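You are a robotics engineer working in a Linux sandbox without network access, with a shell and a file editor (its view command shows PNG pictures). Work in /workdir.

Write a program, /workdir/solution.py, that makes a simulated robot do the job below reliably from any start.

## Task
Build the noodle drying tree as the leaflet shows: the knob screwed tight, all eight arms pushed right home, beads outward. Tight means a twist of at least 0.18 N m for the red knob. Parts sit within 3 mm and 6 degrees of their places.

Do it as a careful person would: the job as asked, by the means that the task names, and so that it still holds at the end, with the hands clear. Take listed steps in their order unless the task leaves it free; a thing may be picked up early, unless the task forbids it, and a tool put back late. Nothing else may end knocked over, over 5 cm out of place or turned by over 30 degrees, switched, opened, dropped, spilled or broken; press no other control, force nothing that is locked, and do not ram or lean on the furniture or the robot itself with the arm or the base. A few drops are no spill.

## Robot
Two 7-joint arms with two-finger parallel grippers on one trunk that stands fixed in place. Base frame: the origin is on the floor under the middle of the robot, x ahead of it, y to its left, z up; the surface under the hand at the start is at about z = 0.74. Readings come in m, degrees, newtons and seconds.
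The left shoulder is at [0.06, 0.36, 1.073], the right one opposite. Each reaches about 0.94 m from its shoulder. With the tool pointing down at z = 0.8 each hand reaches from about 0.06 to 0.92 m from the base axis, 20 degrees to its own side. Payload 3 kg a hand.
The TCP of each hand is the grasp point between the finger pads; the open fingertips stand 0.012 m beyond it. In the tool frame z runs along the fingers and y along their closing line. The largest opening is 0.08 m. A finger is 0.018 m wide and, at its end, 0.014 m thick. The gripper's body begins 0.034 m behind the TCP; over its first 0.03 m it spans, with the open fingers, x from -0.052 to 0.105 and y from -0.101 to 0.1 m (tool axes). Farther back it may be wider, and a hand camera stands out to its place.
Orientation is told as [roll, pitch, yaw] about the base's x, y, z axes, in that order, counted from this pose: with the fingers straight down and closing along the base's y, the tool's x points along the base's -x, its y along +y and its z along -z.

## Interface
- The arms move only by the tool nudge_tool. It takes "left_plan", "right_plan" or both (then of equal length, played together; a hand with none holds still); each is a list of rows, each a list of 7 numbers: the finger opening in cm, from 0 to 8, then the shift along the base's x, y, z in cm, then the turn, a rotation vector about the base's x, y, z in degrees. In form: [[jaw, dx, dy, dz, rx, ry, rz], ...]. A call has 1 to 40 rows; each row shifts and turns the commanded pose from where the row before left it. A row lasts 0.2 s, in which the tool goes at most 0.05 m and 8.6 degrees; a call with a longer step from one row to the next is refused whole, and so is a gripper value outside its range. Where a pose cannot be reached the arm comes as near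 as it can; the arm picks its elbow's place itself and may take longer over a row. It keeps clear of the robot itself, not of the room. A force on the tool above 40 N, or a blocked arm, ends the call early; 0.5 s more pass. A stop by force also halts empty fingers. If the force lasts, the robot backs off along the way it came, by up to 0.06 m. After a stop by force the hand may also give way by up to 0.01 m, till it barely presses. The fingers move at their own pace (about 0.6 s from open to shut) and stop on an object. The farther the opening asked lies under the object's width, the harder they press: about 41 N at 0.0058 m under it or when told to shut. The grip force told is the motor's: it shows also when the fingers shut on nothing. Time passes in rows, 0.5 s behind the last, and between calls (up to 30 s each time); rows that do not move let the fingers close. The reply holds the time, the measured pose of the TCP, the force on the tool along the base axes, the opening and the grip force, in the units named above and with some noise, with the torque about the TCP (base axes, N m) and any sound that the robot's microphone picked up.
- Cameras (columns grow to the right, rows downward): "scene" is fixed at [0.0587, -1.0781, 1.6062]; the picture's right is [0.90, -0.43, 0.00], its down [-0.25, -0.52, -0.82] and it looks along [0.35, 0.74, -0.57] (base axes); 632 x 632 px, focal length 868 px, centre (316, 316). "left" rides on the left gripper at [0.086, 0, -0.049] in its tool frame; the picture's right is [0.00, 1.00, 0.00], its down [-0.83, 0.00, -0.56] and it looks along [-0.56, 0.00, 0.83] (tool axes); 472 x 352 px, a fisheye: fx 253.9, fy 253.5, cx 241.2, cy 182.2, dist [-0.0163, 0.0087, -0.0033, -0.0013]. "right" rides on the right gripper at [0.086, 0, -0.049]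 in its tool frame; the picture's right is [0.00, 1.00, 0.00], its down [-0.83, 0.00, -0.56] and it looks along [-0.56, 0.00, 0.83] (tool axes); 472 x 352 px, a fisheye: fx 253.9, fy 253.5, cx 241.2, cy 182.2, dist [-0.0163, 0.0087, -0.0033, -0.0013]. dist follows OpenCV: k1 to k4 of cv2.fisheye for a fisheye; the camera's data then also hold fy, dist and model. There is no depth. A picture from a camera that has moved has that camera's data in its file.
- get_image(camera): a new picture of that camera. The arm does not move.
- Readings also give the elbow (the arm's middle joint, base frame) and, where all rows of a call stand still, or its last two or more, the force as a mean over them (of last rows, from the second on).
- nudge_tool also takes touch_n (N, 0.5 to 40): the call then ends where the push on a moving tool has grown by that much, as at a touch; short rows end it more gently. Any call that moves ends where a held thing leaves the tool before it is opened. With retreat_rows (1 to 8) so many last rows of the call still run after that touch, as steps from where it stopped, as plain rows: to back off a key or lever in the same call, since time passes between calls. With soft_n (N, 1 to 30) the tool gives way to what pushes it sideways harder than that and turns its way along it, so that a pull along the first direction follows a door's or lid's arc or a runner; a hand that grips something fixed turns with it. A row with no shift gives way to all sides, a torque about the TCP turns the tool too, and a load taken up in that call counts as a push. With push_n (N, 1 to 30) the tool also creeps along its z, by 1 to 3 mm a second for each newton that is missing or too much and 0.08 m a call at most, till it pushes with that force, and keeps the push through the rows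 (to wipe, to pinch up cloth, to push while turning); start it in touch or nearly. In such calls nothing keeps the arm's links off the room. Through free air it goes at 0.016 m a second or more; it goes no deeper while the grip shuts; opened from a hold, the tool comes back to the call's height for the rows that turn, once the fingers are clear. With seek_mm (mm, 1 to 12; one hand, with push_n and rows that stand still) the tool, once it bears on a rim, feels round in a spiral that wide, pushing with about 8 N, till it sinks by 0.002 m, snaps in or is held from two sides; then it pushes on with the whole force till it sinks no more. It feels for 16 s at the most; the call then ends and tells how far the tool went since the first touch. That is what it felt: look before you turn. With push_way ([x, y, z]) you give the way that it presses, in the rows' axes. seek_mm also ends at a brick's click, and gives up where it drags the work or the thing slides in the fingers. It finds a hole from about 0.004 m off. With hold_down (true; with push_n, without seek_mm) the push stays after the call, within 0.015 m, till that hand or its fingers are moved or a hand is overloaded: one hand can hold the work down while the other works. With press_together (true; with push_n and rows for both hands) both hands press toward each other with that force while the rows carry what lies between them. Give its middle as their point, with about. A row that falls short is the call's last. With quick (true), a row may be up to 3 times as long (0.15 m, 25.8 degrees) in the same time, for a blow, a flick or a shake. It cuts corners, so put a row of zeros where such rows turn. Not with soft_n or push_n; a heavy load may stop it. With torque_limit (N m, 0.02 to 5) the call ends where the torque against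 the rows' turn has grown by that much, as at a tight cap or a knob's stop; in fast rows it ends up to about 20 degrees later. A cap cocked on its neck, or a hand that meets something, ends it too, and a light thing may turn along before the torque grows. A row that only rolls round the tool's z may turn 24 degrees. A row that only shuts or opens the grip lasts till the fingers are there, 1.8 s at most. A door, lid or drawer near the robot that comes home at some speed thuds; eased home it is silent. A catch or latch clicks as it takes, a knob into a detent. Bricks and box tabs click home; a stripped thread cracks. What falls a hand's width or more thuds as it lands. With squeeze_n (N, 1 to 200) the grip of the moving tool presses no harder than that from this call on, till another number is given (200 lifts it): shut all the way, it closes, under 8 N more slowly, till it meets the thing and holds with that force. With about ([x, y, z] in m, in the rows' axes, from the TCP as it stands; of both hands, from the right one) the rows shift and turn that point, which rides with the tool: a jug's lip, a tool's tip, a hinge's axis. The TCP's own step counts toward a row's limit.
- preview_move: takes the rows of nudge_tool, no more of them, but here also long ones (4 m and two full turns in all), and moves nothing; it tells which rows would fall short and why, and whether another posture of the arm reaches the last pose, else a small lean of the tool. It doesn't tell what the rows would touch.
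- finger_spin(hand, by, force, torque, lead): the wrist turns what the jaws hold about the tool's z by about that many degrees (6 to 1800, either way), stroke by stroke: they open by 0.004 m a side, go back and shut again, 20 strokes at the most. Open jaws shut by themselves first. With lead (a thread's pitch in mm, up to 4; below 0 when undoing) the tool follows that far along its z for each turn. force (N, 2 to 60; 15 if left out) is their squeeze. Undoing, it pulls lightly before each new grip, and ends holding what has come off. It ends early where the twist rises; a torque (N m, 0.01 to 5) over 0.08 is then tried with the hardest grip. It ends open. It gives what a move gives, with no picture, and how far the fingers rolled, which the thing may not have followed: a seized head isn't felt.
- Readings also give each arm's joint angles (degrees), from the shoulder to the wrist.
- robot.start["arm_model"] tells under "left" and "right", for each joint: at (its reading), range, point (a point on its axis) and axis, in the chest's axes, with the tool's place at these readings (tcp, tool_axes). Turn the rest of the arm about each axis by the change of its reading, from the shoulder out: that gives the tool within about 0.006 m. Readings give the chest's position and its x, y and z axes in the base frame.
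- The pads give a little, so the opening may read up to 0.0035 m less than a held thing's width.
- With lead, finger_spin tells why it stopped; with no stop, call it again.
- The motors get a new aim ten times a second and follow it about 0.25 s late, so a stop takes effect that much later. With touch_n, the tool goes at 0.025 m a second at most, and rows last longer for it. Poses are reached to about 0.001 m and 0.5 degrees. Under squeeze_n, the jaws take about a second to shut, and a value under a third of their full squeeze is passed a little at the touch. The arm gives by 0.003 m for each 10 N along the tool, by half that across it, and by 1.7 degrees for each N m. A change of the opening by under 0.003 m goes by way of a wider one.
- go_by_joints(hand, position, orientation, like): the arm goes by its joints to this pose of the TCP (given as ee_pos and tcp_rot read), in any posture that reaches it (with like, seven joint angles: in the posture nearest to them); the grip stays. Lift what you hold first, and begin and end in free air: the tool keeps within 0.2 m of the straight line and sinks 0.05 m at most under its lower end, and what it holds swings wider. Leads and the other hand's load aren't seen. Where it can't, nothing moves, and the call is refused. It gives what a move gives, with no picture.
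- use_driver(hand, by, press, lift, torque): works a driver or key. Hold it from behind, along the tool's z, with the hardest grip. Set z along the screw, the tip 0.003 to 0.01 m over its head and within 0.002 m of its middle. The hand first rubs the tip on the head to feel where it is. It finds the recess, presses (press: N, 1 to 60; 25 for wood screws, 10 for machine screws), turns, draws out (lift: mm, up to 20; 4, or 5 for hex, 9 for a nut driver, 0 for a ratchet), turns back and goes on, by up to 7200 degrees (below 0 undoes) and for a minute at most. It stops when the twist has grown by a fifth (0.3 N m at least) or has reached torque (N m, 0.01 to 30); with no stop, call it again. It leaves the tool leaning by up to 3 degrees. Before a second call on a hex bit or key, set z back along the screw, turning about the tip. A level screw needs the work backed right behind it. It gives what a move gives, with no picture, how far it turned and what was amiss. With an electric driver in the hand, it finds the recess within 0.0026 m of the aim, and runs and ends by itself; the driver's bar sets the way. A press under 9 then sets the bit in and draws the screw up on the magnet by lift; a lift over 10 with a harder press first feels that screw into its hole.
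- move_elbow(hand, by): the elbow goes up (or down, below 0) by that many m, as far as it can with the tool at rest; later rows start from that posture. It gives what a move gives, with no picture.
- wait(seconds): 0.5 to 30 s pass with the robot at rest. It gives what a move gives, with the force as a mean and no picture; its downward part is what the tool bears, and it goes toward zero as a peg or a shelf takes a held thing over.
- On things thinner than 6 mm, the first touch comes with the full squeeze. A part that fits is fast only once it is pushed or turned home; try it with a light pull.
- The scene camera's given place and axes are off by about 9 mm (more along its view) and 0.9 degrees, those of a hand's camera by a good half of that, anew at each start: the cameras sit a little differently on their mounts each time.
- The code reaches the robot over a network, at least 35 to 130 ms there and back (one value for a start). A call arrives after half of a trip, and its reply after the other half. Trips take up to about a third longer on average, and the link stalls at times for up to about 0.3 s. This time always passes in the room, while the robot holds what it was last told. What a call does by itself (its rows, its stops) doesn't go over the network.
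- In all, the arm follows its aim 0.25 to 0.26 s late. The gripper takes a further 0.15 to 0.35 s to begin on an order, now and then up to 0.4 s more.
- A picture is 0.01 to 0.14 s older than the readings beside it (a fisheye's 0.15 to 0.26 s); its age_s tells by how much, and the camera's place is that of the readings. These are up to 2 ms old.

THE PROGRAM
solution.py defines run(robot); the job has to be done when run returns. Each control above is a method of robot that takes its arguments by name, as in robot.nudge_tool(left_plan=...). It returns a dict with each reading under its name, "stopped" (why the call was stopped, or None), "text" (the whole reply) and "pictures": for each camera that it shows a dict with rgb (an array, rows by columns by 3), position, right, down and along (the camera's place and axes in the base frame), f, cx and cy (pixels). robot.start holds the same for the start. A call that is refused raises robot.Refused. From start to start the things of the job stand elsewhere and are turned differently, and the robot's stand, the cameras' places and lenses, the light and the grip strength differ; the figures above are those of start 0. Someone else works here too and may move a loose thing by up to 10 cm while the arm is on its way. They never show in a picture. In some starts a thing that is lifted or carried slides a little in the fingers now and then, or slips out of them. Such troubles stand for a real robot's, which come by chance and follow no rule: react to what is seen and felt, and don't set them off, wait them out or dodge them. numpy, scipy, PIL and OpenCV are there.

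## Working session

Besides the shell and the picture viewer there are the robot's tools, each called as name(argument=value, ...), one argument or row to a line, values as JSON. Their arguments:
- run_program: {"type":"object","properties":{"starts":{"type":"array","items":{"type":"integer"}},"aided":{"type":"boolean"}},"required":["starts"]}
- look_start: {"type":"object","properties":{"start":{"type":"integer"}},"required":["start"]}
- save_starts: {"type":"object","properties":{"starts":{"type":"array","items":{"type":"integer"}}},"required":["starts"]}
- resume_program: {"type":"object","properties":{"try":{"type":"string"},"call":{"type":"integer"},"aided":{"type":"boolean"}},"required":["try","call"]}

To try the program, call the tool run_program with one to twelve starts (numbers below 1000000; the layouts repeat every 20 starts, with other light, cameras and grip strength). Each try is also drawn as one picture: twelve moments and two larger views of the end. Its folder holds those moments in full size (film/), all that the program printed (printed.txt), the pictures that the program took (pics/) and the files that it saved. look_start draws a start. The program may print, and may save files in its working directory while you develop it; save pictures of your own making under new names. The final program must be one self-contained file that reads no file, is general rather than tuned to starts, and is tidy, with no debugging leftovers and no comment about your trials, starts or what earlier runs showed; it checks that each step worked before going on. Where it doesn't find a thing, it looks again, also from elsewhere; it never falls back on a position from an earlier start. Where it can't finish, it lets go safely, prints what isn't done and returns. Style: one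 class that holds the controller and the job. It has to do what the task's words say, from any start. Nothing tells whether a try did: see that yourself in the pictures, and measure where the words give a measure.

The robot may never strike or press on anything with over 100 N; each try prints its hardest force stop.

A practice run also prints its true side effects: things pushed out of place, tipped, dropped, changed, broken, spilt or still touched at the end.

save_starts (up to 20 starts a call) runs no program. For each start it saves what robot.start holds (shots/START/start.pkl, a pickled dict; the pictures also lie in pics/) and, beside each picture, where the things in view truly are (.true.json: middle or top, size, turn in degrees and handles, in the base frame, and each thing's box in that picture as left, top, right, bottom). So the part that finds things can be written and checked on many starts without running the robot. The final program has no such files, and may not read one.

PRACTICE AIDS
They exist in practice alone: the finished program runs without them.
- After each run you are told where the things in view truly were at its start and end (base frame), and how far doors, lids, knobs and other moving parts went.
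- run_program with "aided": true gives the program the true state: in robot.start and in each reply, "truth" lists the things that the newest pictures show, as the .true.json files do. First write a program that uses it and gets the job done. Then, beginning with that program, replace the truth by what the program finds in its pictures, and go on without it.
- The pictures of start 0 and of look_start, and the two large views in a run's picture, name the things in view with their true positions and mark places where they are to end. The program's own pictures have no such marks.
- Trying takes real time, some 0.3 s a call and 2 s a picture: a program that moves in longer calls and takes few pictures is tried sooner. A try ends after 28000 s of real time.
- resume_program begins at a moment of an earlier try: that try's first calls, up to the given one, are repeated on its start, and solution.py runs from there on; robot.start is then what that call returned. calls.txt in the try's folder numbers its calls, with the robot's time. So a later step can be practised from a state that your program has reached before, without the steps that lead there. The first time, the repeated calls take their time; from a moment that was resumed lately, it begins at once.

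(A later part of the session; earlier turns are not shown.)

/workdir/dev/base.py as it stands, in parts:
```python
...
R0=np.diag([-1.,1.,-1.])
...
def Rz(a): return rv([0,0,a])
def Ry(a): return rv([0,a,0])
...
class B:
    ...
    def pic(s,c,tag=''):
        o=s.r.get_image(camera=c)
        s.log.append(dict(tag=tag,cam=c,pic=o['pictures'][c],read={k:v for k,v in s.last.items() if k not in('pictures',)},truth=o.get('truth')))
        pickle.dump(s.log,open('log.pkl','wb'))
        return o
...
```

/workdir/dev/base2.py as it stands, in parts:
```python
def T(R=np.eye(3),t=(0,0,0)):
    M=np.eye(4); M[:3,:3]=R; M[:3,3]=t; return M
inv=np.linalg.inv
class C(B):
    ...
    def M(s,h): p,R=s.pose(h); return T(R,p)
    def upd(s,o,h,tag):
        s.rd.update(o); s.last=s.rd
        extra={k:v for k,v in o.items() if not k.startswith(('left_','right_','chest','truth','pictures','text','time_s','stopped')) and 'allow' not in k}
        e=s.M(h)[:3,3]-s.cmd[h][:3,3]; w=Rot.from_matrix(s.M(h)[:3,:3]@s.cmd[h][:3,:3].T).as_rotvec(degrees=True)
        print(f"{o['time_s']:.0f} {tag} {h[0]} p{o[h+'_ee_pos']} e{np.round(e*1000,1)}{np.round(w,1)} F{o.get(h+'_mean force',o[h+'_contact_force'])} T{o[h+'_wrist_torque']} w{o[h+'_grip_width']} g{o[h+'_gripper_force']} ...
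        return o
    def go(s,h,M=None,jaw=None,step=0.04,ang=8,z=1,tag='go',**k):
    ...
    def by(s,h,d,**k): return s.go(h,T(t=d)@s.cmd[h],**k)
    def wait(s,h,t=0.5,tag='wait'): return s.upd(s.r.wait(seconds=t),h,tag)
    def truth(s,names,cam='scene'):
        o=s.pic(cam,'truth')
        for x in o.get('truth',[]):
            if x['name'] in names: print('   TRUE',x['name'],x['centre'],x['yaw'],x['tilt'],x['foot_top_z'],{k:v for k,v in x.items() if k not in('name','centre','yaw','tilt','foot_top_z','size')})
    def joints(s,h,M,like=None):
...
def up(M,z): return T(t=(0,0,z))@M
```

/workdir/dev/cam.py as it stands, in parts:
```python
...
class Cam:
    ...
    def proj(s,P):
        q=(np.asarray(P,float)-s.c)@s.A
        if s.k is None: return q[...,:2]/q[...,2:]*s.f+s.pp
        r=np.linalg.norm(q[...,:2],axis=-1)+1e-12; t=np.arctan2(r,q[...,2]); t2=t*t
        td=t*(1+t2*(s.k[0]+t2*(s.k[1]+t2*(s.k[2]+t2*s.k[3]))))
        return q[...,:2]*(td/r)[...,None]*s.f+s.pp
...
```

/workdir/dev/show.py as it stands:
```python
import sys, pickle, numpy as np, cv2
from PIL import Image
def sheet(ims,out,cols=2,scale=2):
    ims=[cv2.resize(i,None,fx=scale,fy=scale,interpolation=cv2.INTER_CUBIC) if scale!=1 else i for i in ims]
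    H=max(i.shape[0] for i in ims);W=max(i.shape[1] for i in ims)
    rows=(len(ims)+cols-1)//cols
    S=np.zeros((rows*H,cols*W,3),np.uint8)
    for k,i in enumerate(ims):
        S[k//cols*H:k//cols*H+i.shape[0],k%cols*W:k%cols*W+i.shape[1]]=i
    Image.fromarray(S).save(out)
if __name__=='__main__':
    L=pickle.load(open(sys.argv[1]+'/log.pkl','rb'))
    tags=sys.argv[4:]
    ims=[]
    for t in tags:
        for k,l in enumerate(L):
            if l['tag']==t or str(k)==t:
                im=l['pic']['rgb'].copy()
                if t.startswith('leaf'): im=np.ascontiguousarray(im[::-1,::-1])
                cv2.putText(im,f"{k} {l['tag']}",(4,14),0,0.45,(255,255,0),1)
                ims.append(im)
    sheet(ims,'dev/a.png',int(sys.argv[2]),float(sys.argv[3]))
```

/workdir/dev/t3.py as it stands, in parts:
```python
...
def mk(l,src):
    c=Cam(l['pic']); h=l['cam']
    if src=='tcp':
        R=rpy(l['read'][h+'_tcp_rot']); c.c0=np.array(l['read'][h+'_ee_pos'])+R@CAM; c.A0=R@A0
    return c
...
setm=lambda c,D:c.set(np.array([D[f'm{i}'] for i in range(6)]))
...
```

resume_program(
  try="007_start0",
  call=79,
  aided=true,
)

```text
start 0: the program ran to its end; ended at 253 s after 11 calls; force stops 0; side effects: none; picture: runs/008_start0/film.png
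truly, at the start (base frame, m): marble foot middle [0.531, -0.043, 0.767], turned 174.0 degrees; square post middle [0.568, 0.242, 0.752], turned 84.0 degrees; green hub middle [0.52, -0.394, 0.759], turned 91.0 degrees; drying arm middle [0.359, 0.17, 0.763], turned -111.0 degrees; drying arm middle [0.344, 0.133, 0.763], turned -111.0 degrees; drying arm middle [0.331, 0.097, 0.763], turned -111.0 degrees; drying arm middle [0.317, 0.062, 0.763], turned -111.0 degrees; drying arm middle [0.32, -0.229, 0.763], turned -64.0 degrees; drying arm middle [0.338, -0.265, 0.763], turned -64.0 degrees; drying arm middle [0.354, -0.299, 0.763], turned -64.0 degrees; drying arm middle [0.37, -0.331, 0.763], turned -64.0 degrees; red knob middle [0.644, -0.41, 0.757], turned -47.0 degrees; notched rest middle [0.343, 0.114, 0.751], turned -111.0 degrees; notched rest middle [0.351, -0.278, 0.751], turned -64.0 degrees; leaflet middle [0.827, -0.114, 0.873], turned -91.0 degrees
truly, at the end (base frame, m): marble foot middle [0.531, -0.043, 0.767], turned 174.0 degrees; square post middle [0.531, -0.043, 0.88], turned -97.0 degrees; green hub middle [0.531, -0.043, 0.969], turned 84.0 degrees; drying arm middle [0.359, 0.17, 0.763], turned -111.0 degrees; drying arm middle [0.344, 0.133, 0.763], turned -111.0 degrees; drying arm middle [0.331, 0.097, 0.763], turned -111.0 degrees; drying arm middle [0.317, 0.062, 0.763], turned -111.0 degrees; drying arm middle [0.32, -0.229, 0.763], turned -64.0 degrees; drying arm middle [0.338, -0.265, 0.763], turned -64.0 degrees; drying arm middle [0.354, -0.299, 0.763], turned -64.0 degrees; drying arm middle [0.37, -0.331, 0.763], turned -64.0 degrees; red knob middle [0.531, -0.043, 1.006], turned -45.0 degrees; leaflet middle [0.827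, -0.114, 0.873], turned -91.0 degrees; notched rest middle [0.343, 0.114, 0.751], turned -111.0 degrees; notched rest middle [0.351, -0.278, 0.751], turned -64.0 degrees
119.0, -2.0, 54.1, 35.8]
right_elbow: [0.1645, -0.3015, 1.377]
chest position: [0.0001, 0.0002, 1.073]
chest axes: [[1.0, 0.0, 0.0], [0.0, 1.0, 0.0], [0.0, 0.0, 1.0]]
fingers rolled: 360.0
strokes: 3
132 spin r p[0.5306, -0.0423, 1.0136] e[ 0.2  0.6 -1.6][ 0.5 -0.  -0.4] F[-0.05, 0.15, 0.14] T[0.01, -0.02, 0.05] w0.0482 g0.1  {'fingers rolled': 360.0, 'strokes': 3}
   TRUE marble foot [0.531, -0.043, 0.767] 174.0 0 [0.74, 0.795] {}
   TRUE green hub [0.531, -0.044, 0.969] 83.0 0 [0.95, 0.988] {}
   TRUE red knob [0.531, -0.043, 1.01] -47.0 0 [0.993, 1.027] {}
: [[1.0, 0.0, 0.0], [0.0, 1.0, 0.0], [0.0, 0.0, 1.0]]
fingers rolled: 360.0
strokes: 3
162 spin r p[0.5308, -0.0431, 1.0129] e[ 0.4 -0.2 -2.3][ 0.7 -0.  -0.5] F[0.03, 0.07, 0.09] T[-0.01, 0.02, 0.01] w0.0482 g0.1  {'fingers rolled': 360.0, 'strokes': 3}
   TRUE marble foot [0.531, -0.043, 0.767] 174.0 0 [0.74, 0.795] {}
   TRUE green hub [0.531, -0.043, 0.969] 83.0 0 [0.95, 0.988] {}
   TRUE red knob [0.531, -0.043, 1.009] -46.0 0 [0.992, 1.026] {}
: [[1.0, 0.0, 0.0], [0.0, 1.0, 0.0], [0.0, 0.0, 1.0]]
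fingers rolled: 360.0
strokes: 3
192 spin r p[0.53, -0.0426, 1.0124] e[-0.4  0.3 -2.8][ 1.1 -0.2 -0.7] F[0.04, -0.2, -0.02] T[0.0, 0.02, -0.02] w0.0481 g0.0  {'fingers rolled': 360.0, 'strokes': 3}
   TRUE marble foot [0.531, -0.043, 0.767] 174.0 0 [0.74, 0.795] {}
   TRUE green hub [0.531, -0.043, 0.969] 84.0 0 [0.95, 0.988] {}
   TRUE red knob [0.531, -0.043, 1.008] -46.0 0 [0.991, 1.025] {}
: [[1.0, 0.0, 0.0], [0.0, 1.0, 0.0], [0.0, 0.0, 1.0]]
fingers rolled: 360.0
strokes: 3
222 spin r p[0.5308, -0.0443, 1.0118] e[ 0.4 -1.4 -3.4][ 1.8 -0.5 -0.3] F[0.17, -0.22, -0.03] T[-0.04, 0.0, 0.0] w0.0481 g0.0  {'fingers rolled': 360.0, 'strokes': 3}
   TRUE marble foot [0.531, -0.043, 0.767] 174.0 0 [0.74, 0.795] {}
   TRUE green hub [0.531, -0.043, 0.969] 84.0 0 [0.95, 0.988] {}
   TRUE red knob [0.531, -0.043, 1.007] -45.0 0 [0.99, 1.024] {}
: [[1.0, 0.0, 0.0], [0.0, 1.0, 0.0], [0.0, 0.0, 1.0]]
fingers rolled: 360.0
strokes: 3
252 spin r p[0.53, -0.0442, 1.0108] e[-0.4 -1.3 -4.4][ 1.7 -0.5 -0.4] F[0.15, -0.02, 0.04] T[-0.02, 0.02, -0.02] w0.0481 g0.2  {'fingers rolled': 360.0, 'strokes': 3}
   TRUE marble foot [0.531, -0.043, 0.767] 174.0 0 [0.74, 0.795] {}
   TRUE green hub [0.531, -0.043, 0.969] 84.0 0 [0.95, 0.988] {}
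   TRUE red knob [0.531, -0.043, 1.006] -45.0 0 [0.989, 1.023] {}
253 wait r p[0.53, -0.0442, 1.0108] e[-0.4 -1.3 -4.4][ 1.7 -0.5 -0.4] F[-0.09, -0.2, -0.13] T[0.0, 0.03, 0.0] w0.0481 g0.0
```

```bash
cd /workdir; d=$(ls -d runs/* | tail -1); echo $d; cut -c1-600 $d/printed.txt | head -32; tail -12 $d/calls.txt
```

```text
runs/008_start0
time_s: 132.5
left_ee_pos: [0.4502, 0.35, 1.0494]
left_tcp_rot: [-0.1, -0.1, -59.9]
left_contact_force: [-0.8, -0.5, -0.2]
left_mean force: [-0.05, -0.03, 0.04]
left_wrist_torque: [-0.01, -0.04, 0.02]
left_grip_width: 0.0598
left_gripper_force: 0.0
left_joint angles: [-29.4, -30.0, 29.3, 148.2, 16.7, 59.7, -72.0]
left_elbow: [-0.0023, 0.2779, 1.3833]
right_ee_pos: [0.5306, -0.0423, 1.0136]
right_tcp_rot: [0.5, 0.0, -0.5]
right_contact_force: [-0.4, -0.4, -0.1]
right_mean force: [-0.05, 0.15, 0.14]
right_wrist_torque: [0.01, -0.02, 0.05]
right_grip_width: 0.0482
right_gripper_force: 0.1
right_joint angles: [17.0, 7.0, 17.3, 119.0, -2.0, 54.1, 35.8]
right_elbow: [0.1645, -0.3015, 1.377]
chest position: [0.0001, 0.0002, 1.073]
chest axes: [[1.0, 0.0, 0.0], [0.0, 1.0, 0.0], [0.0, 0.0, 1.0]]
fingers rolled: 360.0
strokes: 3
132 spin r p[0.5306, -0.0423, 1.0136] e[ 0.2  0.6 -1.6][ 0.5 -0.  -0.4] F[-0.05, 0.15, 0.14] T[0.01, -0.02, 0.05] w0.0482 g0.1  {'fingers rolled': 360.0, 'strokes': 3}
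   TRUE marble foot [0.531, -0.043, 0.767] 174.0 0 [0.74, 0.795] {}
   TRUE green hub [0.531, -0.044, 0.969] 83.0 0 [0.95, 0.988] {}
   TRUE red knob [0.531, -0.043, 1.01] -47.0 0 [0.993, 1.027] {}
: [[1.0, 0.0, 0.0], [0.0, 1.0, 0.0], [0.0, 0.0, 1.0]]
fingers rolled: 360.0
strokes: 3
162 spin r p[0.5308, -0.0431, 1.0129] e[ 0.4 -0.2 -2.3][ 0.7 -0.  -0.5] F[0.03, 0.07, 0.09] T[-0.01, 0.02, 0.01] w0.0482 g0.1  {'fingers rolled': 360.0, 'strokes': 3}
   TRUE marble foot [0.531, -0.043, 0.767] 174.0 0 [0.74, 0.795] {}
79 103.9 s wait
80 132.5 s finger_spin
81 132.6 s get_image
82 162.5 s finger_spin
83 162.6 s get_image
84 192.1 s finger_spin
85 192.2 s get_image
86 222.2 s finger_spin
87 222.2 s get_image
88 252.1 s finger_spin
89 252.2 s get_image
90 253.3 s wait
```

```bash
cd /workdir; cat > dev/e7.py <<'E'
def run(robot):
    b=C(robot); h='right'; b.jaw[h]=4.8
    b.go(h,T(R0,(.5307,-.0432,1.0105)),z=2)
    for i in range(2):
        o=robot.finger_spin(hand=h,by=720,force=20,torque=0.28,lead=1.0); 
        b.upd(o,h,'spin'); b.truth(['red knob','green hub','marble foot','square post'])
    b.go(h,T(R0,(.5307,-.0432,1.0105)),z=2); b.go(h,jaw=0,z=6)
    for i in range(6):
        b.go(h,b.cmd[h]@T(Rz(1)),z=3)
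    b.truth(['red knob','green hub','marble foot','square post'])
    b.go(h,jaw=6,z=5); b.by(h,[0,0,.06])
    b.wait(h); b.pic(h,'done')
E
cat dev/base.py dev/base2.py dev/e7.py > solution.py
```

```text
(no output)
```

resume_program(
  try="008_start0",
  call=90,
  aided=true,
)

```text
start 0: the program ran to its end; ended at 324 s after 18 calls; force stops 0; side effects: none; picture: runs/009_start0/film.png
truly, at the start (base frame, m): marble foot middle [0.531, -0.043, 0.767], turned 174.0 degrees; square post middle [0.568, 0.242, 0.752], turned 84.0 degrees; green hub middle [0.52, -0.394, 0.759], turned 91.0 degrees; drying arm middle [0.359, 0.17, 0.763], turned -111.0 degrees; drying arm middle [0.344, 0.133, 0.763], turned -111.0 degrees; drying arm middle [0.331, 0.097, 0.763], turned -111.0 degrees; drying arm middle [0.317, 0.062, 0.763], turned -111.0 degrees; drying arm middle [0.32, -0.229, 0.763], turned -64.0 degrees; drying arm middle [0.338, -0.265, 0.763], turned -64.0 degrees; drying arm middle [0.354, -0.299, 0.763], turned -64.0 degrees; drying arm middle [0.37, -0.331, 0.763], turned -64.0 degrees; red knob middle [0.644, -0.41, 0.757], turned -47.0 degrees; notched rest middle [0.343, 0.114, 0.751], turned -111.0 degrees; notched rest middle [0.351, -0.278, 0.751], turned -64.0 degrees; leaflet middle [0.827, -0.114, 0.873], turned -91.0 degrees
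truly, at the end (base frame, m): marble foot middle [0.531, -0.043, 0.767], turned 174.0 degrees; square post middle [0.531, -0.043, 0.88], turned -97.0 degrees; green hub middle [0.531, -0.043, 0.969], turned 83.0 degrees; drying arm middle [0.359, 0.17, 0.763], turned -111.0 degrees; drying arm middle [0.344, 0.133, 0.763], turned -111.0 degrees; drying arm middle [0.331, 0.097, 0.763], turned -111.0 degrees; drying arm middle [0.317, 0.062, 0.763], turned -111.0 degrees; drying arm middle [0.32, -0.229, 0.763], turned -64.0 degrees; drying arm middle [0.338, -0.265, 0.763], turned -64.0 degrees; drying arm middle [0.354, -0.299, 0.763], turned -64.0 degrees; drying arm middle [0.37, -0.331, 0.763], turned -64.0 degrees; red knob middle [0.531, -0.043, 1.005], turned -72.0 degrees; leaflet middle [0.827, -0.114, 0.873], turned -91.0 degrees; notched rest middle [0.343, 0.114, 0.751], turned -111.0 degrees; notched rest middle [0.351, -0.278, 0.751], turned -64.0 degrees
rs rolled': 379.0, 'strokes': 4}
   TRUE marble foot [0.531, -0.043, 0.767] 174.0 0 [0.74, 0.795] {}
   TRUE square post [0.531, -0.043, 0.88] -97.0 0 [0.765, 0.996] {}
   TRUE green hub [0.531, -0.043, 0.969] 83.0 0 [0.95, 0.988] {}
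   TRUE red knob [0.531, -0.043, 1.005] -68.0 0 [0.988, 1.022] {}
307 spin r p[0.5316, -0.0427, 1.01] e[ 0.9  0.5 -0.5][ -0.2  -0.4 -16.2] F[-0.02, 0.09, -0.14] T[0.01, -0.02, 0.0] w0.0481 g0.0 the twist at the wrist rose to the torque asked for {'fingers rolled': 20.0, 'strokes': 2}
   TRUE marble foot [0.531, -0.043, 0.767] 174.0 0 [0.74, 0.795] {}
   TRUE square post [0.531, -0.043, 0.88] -94.0 0 [0.765, 0.996] {}
   TRUE green hub [0.531, -0.043, 0.969] 86.0 0 [0.95, 0.988] {}
   TRUE red knob [0.531, -0.043, 1.005] -67.0 0 [0.988, 1.022] {}
308 go r p[0.5316, -0.0427, 1.0101] e[ 0.9  0.5 -0.4][ -0.2  -0.4 -16.2] F[-0.27, -0.1, 0.14] T[0.03, -0.01, -0.02] w0.0481 g0.1  
311 go r p[0.5316, -0.0427, 1.0101] e[ 0.9  0.5 -0.4][ -0.2  -0.4 -16.2] F[-0.06, -0.1, -0.1] T[-0.03, 0.02, -0.02] w0.0307 g41.0  
312 go r p[0.5316, -0.0427, 1.0101] e[ 0.9  0.5 -0.4][ -0.2  -0.4 -16.2] F[-0.06, -0.25, -0.1] T[0.0, 0.03, -0.04] w0.0307 g40.8  
314 go r p[0.5316, -0.0427, 1.0101] e[ 0.9  0.5 -0.4][ -0.2  -0.4 -16.2] F[-0.1, -0.11, 0.06] T[-0.02, -0.05, 0.01] w0.0307 g41.2  
315 go r p[0.5319, -0.0423, 1.0101] e[ 1.2  0.9 -0.4][ -0.3  -0.4 -15.9] F[-0.05, -0.85, 0.05] T[-0.11, 0.03, 0.08] w0.0307 g41.1  
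316 go r p[0.5318, -0.0424, 1.0101] e[ 1.1  0.8 -0.4][ -0.3  -0.4 -15.5] F[-0.39, -0.75, 0.14] T[0.01, -0.02, 0.23] w0.0307 g41.1  
318 go r p[0.5318, -0.0424, 1.0101] e[ 1.1  0.8 -0.4][ -0.3  -0.3 -15.5] F[-0.13, -0.67, 0.13] T[0.03, -0.07, 0.32] w0.0307 g40.9  
319 go r p[0.5317, -0.0425, 1.0101] e[ 1.   0.7 -0.4][ -0.3  -0.3 -15.5] F[-0.73, -0.36, 0.29] T[0.08, -0.08, 0.37] w0.0307 g41.6  
   TRUE marble foot [0.531, -0.043, 0.767] 174.0 0 [0.74, 0.795] {}
   TRUE square post [0.531, -0.043, 0.881] -97.0 0 [0.765, 0.996] {}
   TRUE green hub [0.531, -0.043, 0.969] 82.0 0 [0.95, 0.988] {}
   TRUE red knob [0.531, -0.043, 1.005] -73.0 0 [0.988, 1.022] {}
321 go r p[0.5317, -0.0425, 1.0101] e[ 1.   0.7 -0.4][ -0.3  -0.3 -16. ] F[0.1, -0.1, -0.12] T[-0.01, -0.01, 0.01] w0.0596 g0.0  
323 go r p[0.5313, -0.0429, 1.0703] e[ 0.6  0.3 -0.2][ -0.3  -0.3 -16. ] F[0.1, 0.7, -0.3] T[-0.01, -0.01, 0.01] w0.0596 g0.0  
324 wait r p[0.5313, -0.0428, 1.0702] e[ 0.6  0.4 -0.3][ -0.3  -0.3 -16. ] F[-0.38, 0.22, 0.13] T[-0.02, -0.03, -0.01] w0.0596 g0.1
```

```bash
cd /workdir; d=$(ls -d runs/* | tail -1); echo $d; cut -c1-600 $d/printed.txt | head -4; tail -20 $d/calls.txt | tr '\n' ';'
```

```text
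runs/009_start0
254 go r p[0.5314, -0.0425, 1.0104] e[ 0.7  0.7 -0.1][ 0.  -0.1  0.1] F[0.2, -0.11, 0.41] T[-0.02, 0.03, 0.01] w0.0481 g0.0  
293 spin r p[0.5316, -0.0427, 1.0101] e[ 0.9  0.5 -0.4][-0.1 -0.3  7.6] F[0.13, -0.07, 0.11] T[0.01, -0.02, 0.0] w0.0481 g0.2 the twist at the wrist rose to the torque asked for {'fingers rolled': 379.0, 'strokes': 4}
   TRUE marble foot [0.531, -0.043, 0.767] 174.0 0 [0.74, 0.795] {}
   TRUE square post [0.531, -0.043, 0.88] -97.0 0 [0.765, 0.996] {}
89 251.3 s get_image;90 252.4 s wait;91 253.6 s nudge_tool;92 292.7 s finger_spin;93 292.7 s get_image;94 307.2 s finger_spin;95 307.3 s get_image;96 308.4 s nudge_tool;97 310.8 s nudge_tool;98 312.2 s nudge_tool;99 313.5 s nudge_tool;100 314.9 s nudge_tool;101 316.2 s nudge_tool;102 317.6 s nudge_tool;103 319.0 s nudge_tool;104 319.0 s get_image;105 321.4 s nudge_tool;106 322.6 s nudge_tool;107 323.6 s wait;108 323.7 s get_image;
```

```bash
cd /workdir; cat > dev/e8.py <<'E'
def run(robot):
    b=C(robot); h='right'; b.jaw[h]=6
    P=T(Rz(26.08)@Ry(90),(.30817,-.36191,.7627))
    Rg=Rz(26.08)@Ry(20)@R0
    G=T(Rg,(P@[0,0,.082,1])[:3]-.004*Rg[:,2])
    b.go(h,up(G,.32),jaw=2.2); b.go(h,up(G,.05)); b.go(h,up(G,.025),step=.005,z=2); b.truth(['drying arm'],h)
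    b.go(h,G,step=.01,touch_n=5); b.go(h,jaw=0,z=6); b.pic(h,'arm grip')
    H=inv(P)@b.M(h)
    b.go(h,up(G,.05),step=.02);b.go(h,up(G,.3)); b.wait(h,1); b.pic(h,'arm up')
    th=83-135; u=Rz(th)[:,0]
    S=lambda r:T(Rz(th)@Ry(90),np.array([.5308,-.0432,.963])+r*u)@H
    b.go(h,up(S(.06),.08)); b.go(h,S(.06)); b.go(h,S(.044),step=.003,z=2); b.pic(h,'arm front'); b.truth(['drying arm','green hub'],h)
    for r in np.arange(.041,.008,-.003):
        o=b.go(h,S(r),step=.001,z=3,touch_n=7,tag=f'r{r:.3f}')
        if o['stopped']: break
    b.pic(h,'arm in'); b.truth(['drying arm','green hub','marble foot'],h); b.wait(h)
E
cat dev/base.py dev/base2.py dev/e8.py > solution.py
python3 - <<'E'
s=open('/workdir/dev/base2.py').read()
s=s.replace("if x['name'] in names: print","if x['name'] in names and (x['name']!='drying arm' or x['centre'][2]>.8): print").replace("o['stopped'] or ''","(o['stopped'] or '')[:90]")
open('/workdir/dev/base2.py','w').write(s)
E
cat dev/base.py dev/base2.py dev/e8.py > solution.py
```

```text
(no output)
```

resume_program(
  try="009_start0",
  call=107,
  aided=true,
)

```text
start 0: the program ran to its end; ended at 367 s after 30 calls; force stops 0; side effects: noodle arm7 is still touched; picture: runs/010_start0/film.png
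truly, at the start (base frame, m): marble foot middle [0.531, -0.043, 0.767], turned 174.0 degrees; square post middle [0.568, 0.242, 0.752], turned 84.0 degrees; green hub middle [0.52, -0.394, 0.759], turned 91.0 degrees; drying arm middle [0.359, 0.17, 0.763], turned -111.0 degrees; drying arm middle [0.344, 0.133, 0.763], turned -111.0 degrees; drying arm middle [0.331, 0.097, 0.763], turned -111.0 degrees; drying arm middle [0.317, 0.062, 0.763], turned -111.0 degrees; drying arm middle [0.32, -0.229, 0.763], turned -64.0 degrees; drying arm middle [0.338, -0.265, 0.763], turned -64.0 degrees; drying arm middle [0.354, -0.299, 0.763], turned -64.0 degrees; drying arm middle [0.37, -0.331, 0.763], turned -64.0 degrees; red knob middle [0.644, -0.41, 0.757], turned -47.0 degrees; notched rest middle [0.343, 0.114, 0.751], turned -111.0 degrees; notched rest middle [0.351, -0.278, 0.751], turned -64.0 degrees; leaflet middle [0.827, -0.114, 0.873], turned -91.0 degrees
truly, at the end (base frame, m): marble foot middle [0.531, -0.043, 0.767], turned 174.0 degrees; square post middle [0.53, -0.042, 0.881], turned -96.0 degrees; green hub middle [0.529, -0.042, 0.969], turned 84.0 degrees; drying arm middle [0.359, 0.17, 0.763], turned -111.0 degrees; drying arm middle [0.344, 0.133, 0.763], turned -111.0 degrees; drying arm middle [0.331, 0.097, 0.763], turned -111.0 degrees; drying arm middle [0.317, 0.062, 0.763], turned -111.0 degrees; drying arm middle [0.32, -0.228, 0.763], turned -64.0 degrees; drying arm middle [0.337, -0.264, 0.763], turned -64.0 degrees; drying arm middle [0.354, -0.298, 0.763], turned -64.0 degrees; drying arm middle [0.58, -0.107, 0.963], turned -142.0 degrees; red knob middle [0.529, -0.041, 1.005], turned -72.0 degrees; leaflet middle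 [0.827, -0.114, 0.873], turned -91.0 degrees; notched rest middle [0.351, -0.278, 0.751], turned -64.0 degrees; notched rest middle [0.343, 0.114, 0.751], turned -111.0 degrees
 1.8 -1.5][ 0.1  0.  -0. ] F[-0.3, 0.5, -0.1] T[0.01, -0.03, -0.02] w0.0089 g40.9  
340 wait r p[0.3835, -0.3235, 1.0649] e[ 0.5  1.8 -1.6][ 0.1  0.  -0. ] F[-0.04, -0.13, 0.02] T[0.03, -0.03, -0.03] w0.0089 g41.3  
342 go r p[0.6194, -0.1565, 1.0457] e[ 0.1 -0.6 -0.3][-0.2  0.4 -0.3] F[0.6, -0.1, -0.1] T[0.0, 0.0, 0.0] w0.0089 g40.9  
344 go r p[0.6207, -0.1559, 0.9648] e[ 1.4 -0.  -1.2][ 0.1 -0.1 -0.1] F[0.9, 0.4, -0.6] T[-0.01, -0.03, -0.01] w0.0089 g41.3  
346 go r p[0.6101, -0.1446, 0.9655] e[ 0.7 -1.3 -0.5][ 0.1 -0.1 -0.1] F[0.2, 0.11, -0.06] T[0.0, 0.0, 0.02] w0.0089 g40.1  
   TRUE green hub [0.531, -0.043, 0.969] 83.0 0 [0.95, 0.988] {}
   TRUE drying arm [0.601, -0.134, 0.963] -142.0 90 [0.953, 0.973] {}
348 r0.041 r p[0.6077, -0.141, 0.9657] e[ 0.1 -0.1 -0.3][ 0.1 -0.1 -0.1] F[-0.05, -0.06, -0.04] T[-0.01, -0.01, -0.01] w0.0089 g40.8  
350 r0.038 r p[0.6065, -0.1389, 0.9657] e[ 0.8 -0.4 -0.3][ 0.1 -0.1 -0.1] F[-0.24, 0.08, -0.12] T[0.0, 0.0, -0.03] w0.0089 g41.1  
351 r0.035 r p[0.6039, -0.1367, 0.9659] e[ 0.  -0.5 -0.1][ 0.1 -0.1 -0.1] F[-0.29, 0.26, -0.26] T[0.0, 0.01, -0.01] w0.0089 g41.2  
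353 r0.032 r p[0.6025, -0.1351, 0.9655] e[ 0.5 -1.3 -0.5][ 0.1 -0.1 -0.1] F[-0.06, -0.16, -0.09] T[0.01, 0.0, -0.01] w0.0089 g41.4  
355 r0.029 r p[0.6001, -0.132, 0.9657] e[-0.1 -0.6 -0.3][ 0.1 -0.1 -0.1] F[-0.04, -0.35, -0.21] T[0.0, -0.01, 0.0] w0.0089 g41.2  
357 r0.026 r p[0.5984, -0.1303, 0.9656] e[ 0.1 -1.2 -0.4][ 0.1 -0.1 -0.1] F[0.44, 0.19, -0.13] T[0.02, 0.02, 0.01] w0.0089 g41.2  
359 r0.023 r p[0.5967, -0.1272, 0.9654] e[ 0.2 -0.5 -0.6][ 0.1 -0.1 -0.1] F[-0.04, 0.01, -0.07] T[0.02, 0.01, 0.02] w0.0089 g41.0  
361 r0.020 r p[0.5949, -0.1243, 0.9656] e[ 0.3  0.1 -0.4][ 0.1 -0.1 -0.1] F[0.05, -0.24, -0.3] T[0.0, 0.01, 0.0] w0.0089 g41.0  
362 r0.017 r p[0.5934, -0.1217, 0.9652] e[ 0.6  0.3 -0.8][ 0.1 -0.1 -0.1] F[0.16, -0.06, -0.05] T[0.0, 0.01, 0.01] w0.0089 g40.7  
364 r0.014 r p[0.5907, -0.1197, 0.9656] e[-0.2 -0.1 -0.4][ 0.1 -0.1 -0.1] F[0.02, 0.26, -0.33] T[0.03, -0.03, 0.01] w0.0089 g40.6  
366 r0.011 r p[0.5889, -0.1178, 0.9658] e[-0.2 -0.5 -0.2][ 0.1 -0.  -0.1] F[0.1, -0.09, 0.3] T[0.04, 0.0, -0.01] w0.0089 g40.8  
   TRUE marble foot [0.531, -0.043, 0.767] 174.0 0 [0.74, 0.795] {}
   TRUE green hub [0.529, -0.041, 0.969] 84.0 1 [0.949, 0.989] {}
   TRUE drying arm [0.58, -0.107, 0.963] -142.0 90 [0.953, 0.973] {}
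367 wait r p[0.589, -0.1178, 0.9658] e[-0.1 -0.5 -0.2][ 0.1 -0.  -0.1] F[0.21, 0.05, 0.5] T[0.04, 0.06, -0.02] w0.0089 g41.3
```

```bash
cd /workdir; d=$(ls -d runs/* | tail -1); echo $d; cut -c1-200 $d/printed.txt | head -14; tail -2 $d/calls.txt | tr '\n' ';';  python3 dev/show.py $d 4 1 'arm grip' 'arm up' 'arm front' 'arm in'
```

```text
runs/010_start0
326 go r p[0.3829, -0.3255, 1.0851] e[-0.1 -0.2 -1.4][ 0.2  0.1 -0. ] F[-0.4, -0.4, -0.2] T[-0.01, 0.03, 0.02] w0.0218 g0.1  
328 go r p[0.3845, -0.3246, 0.8156] e[ 1.5  0.7 -0.9][ 0.   0.1 -0. ] F[0.5, -0.4, 0.0] T[0.01, 0.02, 0.0] w0.0218 g0.0  
330 go r p[0.3829, -0.324, 0.7908] e[-0.1  1.3 -0.7][ 0.1  0.  -0. ] F[0.4, 0.0, -0.04] T[-0.02, 0.01, 0.01] w0.0218 g0.0  
332 go r p[0.3828, -0.325, 0.7657] e[-0.2  0.3 -0.8][ 0.1  0.  -0. ] F[-0.1, -0.3, 0.2] T[-0.01, 0.03, 0.02] w0.0218 g0.1  
334 go r p[0.3828, -0.325, 0.7657] e[-0.2  0.3 -0.8][ 0.1  0.  -0. ] F[0.08, -0.01, -0.05] T[-0.01, 0.0, -0.03] w0.0089 g41.1  
336 go r p[0.3825, -0.3249, 0.8156] e[-0.5  0.4 -0.9][ 0.1  0.  -0. ] F[0.5, -0.4, 0.4] T[0.01, -0.03, -0.02] w0.0089 g40.7  
338 go r p[0.3834, -0.3235, 1.065] e[ 0.4  1.8 -1.5][ 0.1  0.  -0. ] F[-0.3, 0.5, -0.1] T[0.01, -0.03, -0.02] w0.0089 g40.9  
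340 wait r p[0.3835, -0.3235, 1.0649] e[ 0.5  1.8 -1.6][ 0.1  0.  -0. ] F[-0.04, -0.13, 0.02] T[0.03, -0.03, -0.03] w0.0089 g41.3  
342 go r p[0.6194, -0.1565, 1.0457] e[ 0.1 -0.6 -0.3][-0.2  0.4 -0.3] F[0.6, -0.1, -0.1] T[0.0, 0.0, 0.0] w0.0089 g40.9  
344 go r p[0.6207, -0.1559, 0.9648] e[ 1.4 -0.  -1.2][ 0.1 -0.1 -0.1] F[0.9, 0.4, -0.6] T[-0.01, -0.03, -0.01] w0.0089 g41.3  
346 go r p[0.6101, -0.1446, 0.9655] e[ 0.7 -1.3 -0.5][ 0.1 -0.1 -0.1] F[0.2, 0.11, -0.06] T[0.0, 0.0, 0.02] w0.0089 g40.1  
   TRUE green hub [0.531, -0.043, 0.969] 83.0 0 [0.95, 0.988] {}
   TRUE drying arm [0.601, -0.134, 0.963] -142.0 90 [0.953, 0.973] {}
348 r0.041 r p[0.6077, -0.141, 0.9657] e[ 0.1 -0.1 -0.3][ 0.1 -0.1 -0.1] F[-0.05, -0.06, -0.04] T[-0.01, -0.01, -0.01] w0.0089 g40.8  
136 366.4 s get_image;137 367.4 s wait;
```

View /workdir/dev/a.png

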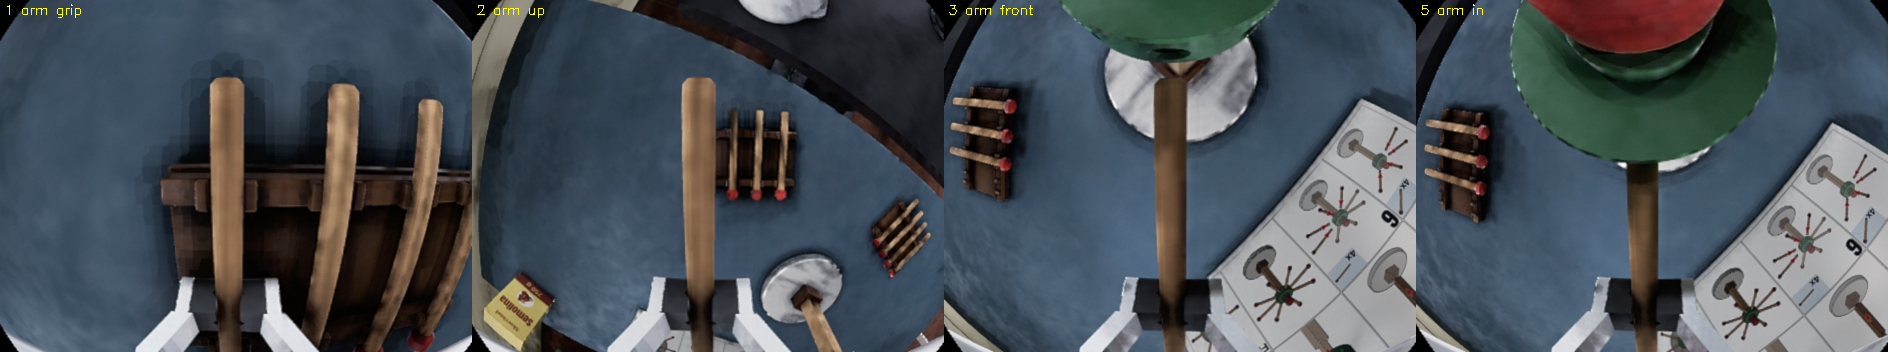

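```bash
cd /workdir; cat > dev/e9.py <<'E'
def run(robot):
    b=C(robot); h='right'; b.jaw[h]=0
    u=Rz(-52)[:,0]; c=np.array([.5308,-.0432,.963])
    def tr():
        o=b.pic(h,'t'); o=b.pic('scene','s'); D={}
        for x in o['truth']:
            if x['name']!='drying arm' or x['centre'][2]>.8: D[x['name']]=x
        a,g,f=D['drying arm'],D['green hub'],D['marble foot']
        print('    arm-hub',round((np.array(a['centre'])-g['centre'])@u*1000-69,1),'hub',round((np.array(g['centre'])-c)@u*1000,1),g['tilt'],'foot',f['centre'],f['tilt'],f['foot_top_z'],'arm',a['centre'],a['tilt'],a['foot_top_z'])
    for i in range(7):
        o=b.by(h,-u*.0015,z=3); 
        if i%2==0: tr()
        if np.linalg.norm(o['right_mean force'])>14: break
    b.by(h,u*.012,z=3,step=.002); tr()
    b.by(h,u*.004,z=3,step=.002); tr(); b.wait(h)
E
cat dev/base.py dev/base2.py dev/e9.py > solution.py
```

```text
(no output)
```

resume_program(
  try="010_start0",
  call=137,
  aided=true,
)

```text
start 0: the program ran to its end; ended at 383 s after 22 calls; force stops 0; side effects: noodle arm7 is still touched; picture: runs/011_start0/film.png
truly, at the start (base frame, m): marble foot middle [0.531, -0.043, 0.767], turned 174.0 degrees; square post middle [0.568, 0.242, 0.752], turned 84.0 degrees; green hub middle [0.52, -0.394, 0.759], turned 91.0 degrees; drying arm middle [0.359, 0.17, 0.763], turned -111.0 degrees; drying arm middle [0.344, 0.133, 0.763], turned -111.0 degrees; drying arm middle [0.331, 0.097, 0.763], turned -111.0 degrees; drying arm middle [0.317, 0.062, 0.763], turned -111.0 degrees; drying arm middle [0.32, -0.229, 0.763], turned -64.0 degrees; drying arm middle [0.338, -0.265, 0.763], turned -64.0 degrees; drying arm middle [0.354, -0.299,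 0.763], turned -64.0 degrees; drying arm middle [0.37, -0.331, 0.763], turned -64.0 degrees; red knob middle [0.644, -0.41, 0.757], turned -47.0 degrees; notched rest middle [0.343, 0.114, 0.751], turned -111.0 degrees; notched rest middle [0.351, -0.278, 0.751], turned -64.0 degrees; leaflet middle [0.827, -0.114, 0.873], turned -91.0 degrees
truly, at the end (base frame, m): marble foot middle [0.531, -0.043, 0.767], turned 174.0 degrees; square post middle [0.531, -0.043, 0.881], turned -96.0 degrees; green hub middle [0.531, -0.044, 0.969], turned 84.0 degrees; drying arm middle [0.359, 0.17, 0.763], turned -111.0 degrees; drying arm middle [0.344, 0.133, 0.763], turned -111.0 degrees; drying arm middle [0.331, 0.097, 0.763], turned -111.0 degrees; drying arm middle [0.317, 0.062, 0.763], turned -111.0 degrees; drying arm middle [0.32, -0.228, 0.763], turned -64.0 degrees; drying arm middle [0.337, -0.264, 0.763], turned -64.0 degrees; drying arm middle [0.354, -0.298, 0.763], turned -64.0 degrees; drying arm middle [0.583, -0.11, 0.964], turned -142.0 degrees; red knob middle [0.531, -0.043, 1.005], turned -71.0 degrees; leaflet middle [0.827, -0.114, 0.873], turned -91.0 degrees; notched rest middle [0.351, -0.278, 0.751], turned -64.0 degrees; notched rest middle [0.343, 0.114, 0.751], turned -111.0 degrees
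369 go r p[0.5891, -0.1164, 0.9658] e[0.3 0.4 0.4][ 0.1  0.1 -0. ] F[0.3, -0.42, 1.02] T[0.02, 0.06, 0.01] w0.0089 g41.1  
    arm-hub 13.6 hub -3.6 1 foot [0.531, -0.043, 0.767] 0 [0.74, 0.795] arm [0.58, -0.105, 0.963] 90 [0.953, 0.974]
370 go r p[0.5876, -0.115, 0.9662] e[-0.3  0.6  0.8][0.2 0.1 0. ] F[0.42, -1.23, 1.36] T[0.07, 0.04, 0.01] w0.0089 g41.0  
372 go r p[0.5873, -0.1141, 0.9665] e[0.4 0.4 1.1][0.1 0.1 0.1] F[0.56, -2.11, 0.99] T[0.05, 0.02, 0.06] w0.0089 g41.2  
    arm-hub 13.6 hub -6.4 2 foot [0.531, -0.043, 0.767] 0 [0.74, 0.795] arm [0.578, -0.103, 0.964] 90 [0.954, 0.974]
373 go r p[0.5867, -0.1134, 0.9667] e[ 0.7 -0.1  1.3][0.1 0.1 0.1] F[1.24, -3.44, 2.38] T[0.06, 0.03, 0.05] w0.0089 g40.9  
374 go r p[0.5862, -0.113, 0.9669] e[ 1.1 -0.9  1.5][0. 0. 0.] F[2.15, -3.86, 1.6] T[0.01, 0.01, 0.03] w0.0089 g40.8  
    arm-hub 13.6 hub -7.8 3 foot [0.531, -0.043, 0.767] 0 [0.74, 0.795] arm [0.577, -0.102, 0.965] 90 [0.954, 0.975]
376 go r p[0.5855, -0.1128, 0.9669] e[ 1.3 -1.9  1.5][ 0.1 -0.1 -0. ] F[3.32, -4.63, 3.04] T[-0.03, 0.03, 0.07] w0.0089 g41.5  
377 go r p[0.5851, -0.1116, 0.9673] e[ 1.9 -1.9  1.9][-0.1 -0.2 -0. ] F[4.18, -5.76, 3.06] T[-0.03, -0.07, -0.01] w0.0089 g40.7  
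    arm-hub 13.6 hub -10.0 3 foot [0.531, -0.043, 0.768] 0 [0.74, 0.795] arm [0.576, -0.1, 0.965] 90 [0.955, 0.975]
380 go r p[0.5896, -0.1184, 0.9651] e[-1.   0.8 -0.3][0.2 0.1 0. ] F[0.18, -0.63, 1.22] T[0.08, 0.05, 0.01] w0.0089 g41.1  
    arm-hub 14.2 hub -2.1 1 foot [0.531, -0.043, 0.767] 0 [0.74, 0.795] arm [0.581, -0.107, 0.963] 90 [0.953, 0.973]
382 go r p[0.5921, -0.1212, 0.9659] e[-1.   1.1  0.5][-0.1 -0.1 -0. ] F[0.16, 0.01, -1.42] T[-0.07, -0.07, 0.01] w0.0089 g40.6  
    arm-hub 15.0 hub 0.8 0 foot [0.531, -0.043, 0.767] 0 [0.74, 0.795] arm [0.583, -0.11, 0.964] 90 [0.953, 0.974]
383 wait r p[0.5921, -0.1212, 0.966] e[-1.   1.1  0.6][-0.1 -0.1 -0. ] F[-0.2, 0.14, -1.65] T[-0.11, -0.06, 0.0] w0.0089 g41.1
```

```bash
cd /workdir; cat > dev/t7.py <<'E'
import sys; sys.path.insert(0,'dev')
from t3 import *
L=pickle.load(open('runs/002_start0/log.pkl','rb')); D=pickle.load(open('dev/D.pkl','rb'))
c=mk(L[3],'tcp'); setm(c,D)
# panel corners (in the flipped, doubled picture) -> rectify by rays
def px(u,v): return np.array([471-((u-944+.5)/2-.5),351-((v-704+.5)/2-.5)])
beads=[(1596,919),(1669,959),(1698,1040),(1667,1120),(1593,1156),(1514,1124),(1480,1037),(1517,950)]
r=c.ray(np.array([px(*b) for b in beads]))@c.A; q=r[:,:2]/r[:,2:]
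a=np.arange(8)*np.pi/4; H,_=cv2.findHomography(np.c_[np.cos(a),np.sin(a)],q)
X,Y=np.meshgrid(np.linspace(-1.25,1.25,1001),np.linspace(-1.25,1.25,1001))
d=np.stack([X,Y,np.ones_like(X)],-1)@H.T; d/=d[...,2:]
uv=c.proj(c.c+d@c.A.T).astype(np.float32); im=cv2.remap(c.rgb,uv[...,0],uv[...,1],cv2.INTER_CUBIC).astype(np.float32)
pol=cv2.warpPolar(im,(500,360),(500,500),500,cv2.WARP_POLAR_LINEAR|cv2.INTER_LINEAR)
bet=np.concatenate([pol[k*45+16:k*45+30] for k in range(8)]).mean(0); on=np.stack([pol[k*45] for k in range(8)]).mean(0)
g=np.gradient(bet.sum(1)); print('hub edge',80+g[80:140].argmax(),'foot edge',190+g[190:290].argmax())
red=on[:,0]-on[:,1]; w=np.clip(red[350:450]-red[330],0,None); print('bead',350+(w*np.arange(100)).sum()/w.sum(),'outer',400+np.gradient(on.sum(1))[400:470].argmax(), 'hub dark line',80+bet.sum(1)[80:130].argmin(),'foot line',200+bet.sum(1)[200:270].argmin())
E
python3 dev/t7.py
cat > dev/e10.py <<'E'
def run(robot):
    b=C(robot); h='right'; b.jaw[h]=0
    u=Rz(-52)[:,0]; c=np.array([.5308,-.0432,.963])
    def tr():
        o=b.pic('scene','s'); D={}
        for x in o['truth']:
            if x['name']!='drying arm' or x['centre'][2]>.8: D[x['name']]=x
        if 'green hub' not in D or 'drying arm' not in D:
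            o=b.pic(h,'t')
            for x in o['truth']:
                if x['name']!='drying arm' or x['centre'][2]>.8: D[x['name']]=x
        a,g=D['drying arm'],D['green hub']
        print('    arm-hub',round((np.array(a['centre'])-g['centre'])@u*1000-69,1),'hub',round((np.array(g['centre'])-c)@u*1000,1),g['tilt'],'arm',a['centre'],a['tilt'],a['foot_top_z'])
    for i in range(2):
        b.by(h,u*.004,z=3,step=.002); tr()
    b.by(h,-u*.009,z=3,step=.002); tr()
    Rl=Rz(-52)@Ry(-50)@R0
    G=T(Rl,c+[0,0,.004]-u*.051)
    b.go('left',up(T(t=-u*.06)@G,.05),jaw=0); b.go('left',T(t=-u*.01)@G,step=.01); b.go('left',G,step=.002,touch_n=3); b.pic('left','back'); tr()
    for i in range(9):
        o=b.by(h,-u*.002,z=3); print('      left',o['left_mean force'])
        if i%2==0: tr()
        if np.linalg.norm(o['right_mean force'])>30: break
    tr()
    b.by(h,u*.002*i,z=3,step=.002); tr()
    for i in range(3):
        b.by(h,u*.004,z=3,step=.002); tr()
    b.wait(h)
E
cat dev/base.py dev/base2.py dev/e10.py > solution.py; tail -1 runs/011_start0/calls.txt
```

```text
hub edge 108 foot edge 237
bead 397.05584192506007 outer 424 hub dark line 100 foot line 228
159 382.9 s wait
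```

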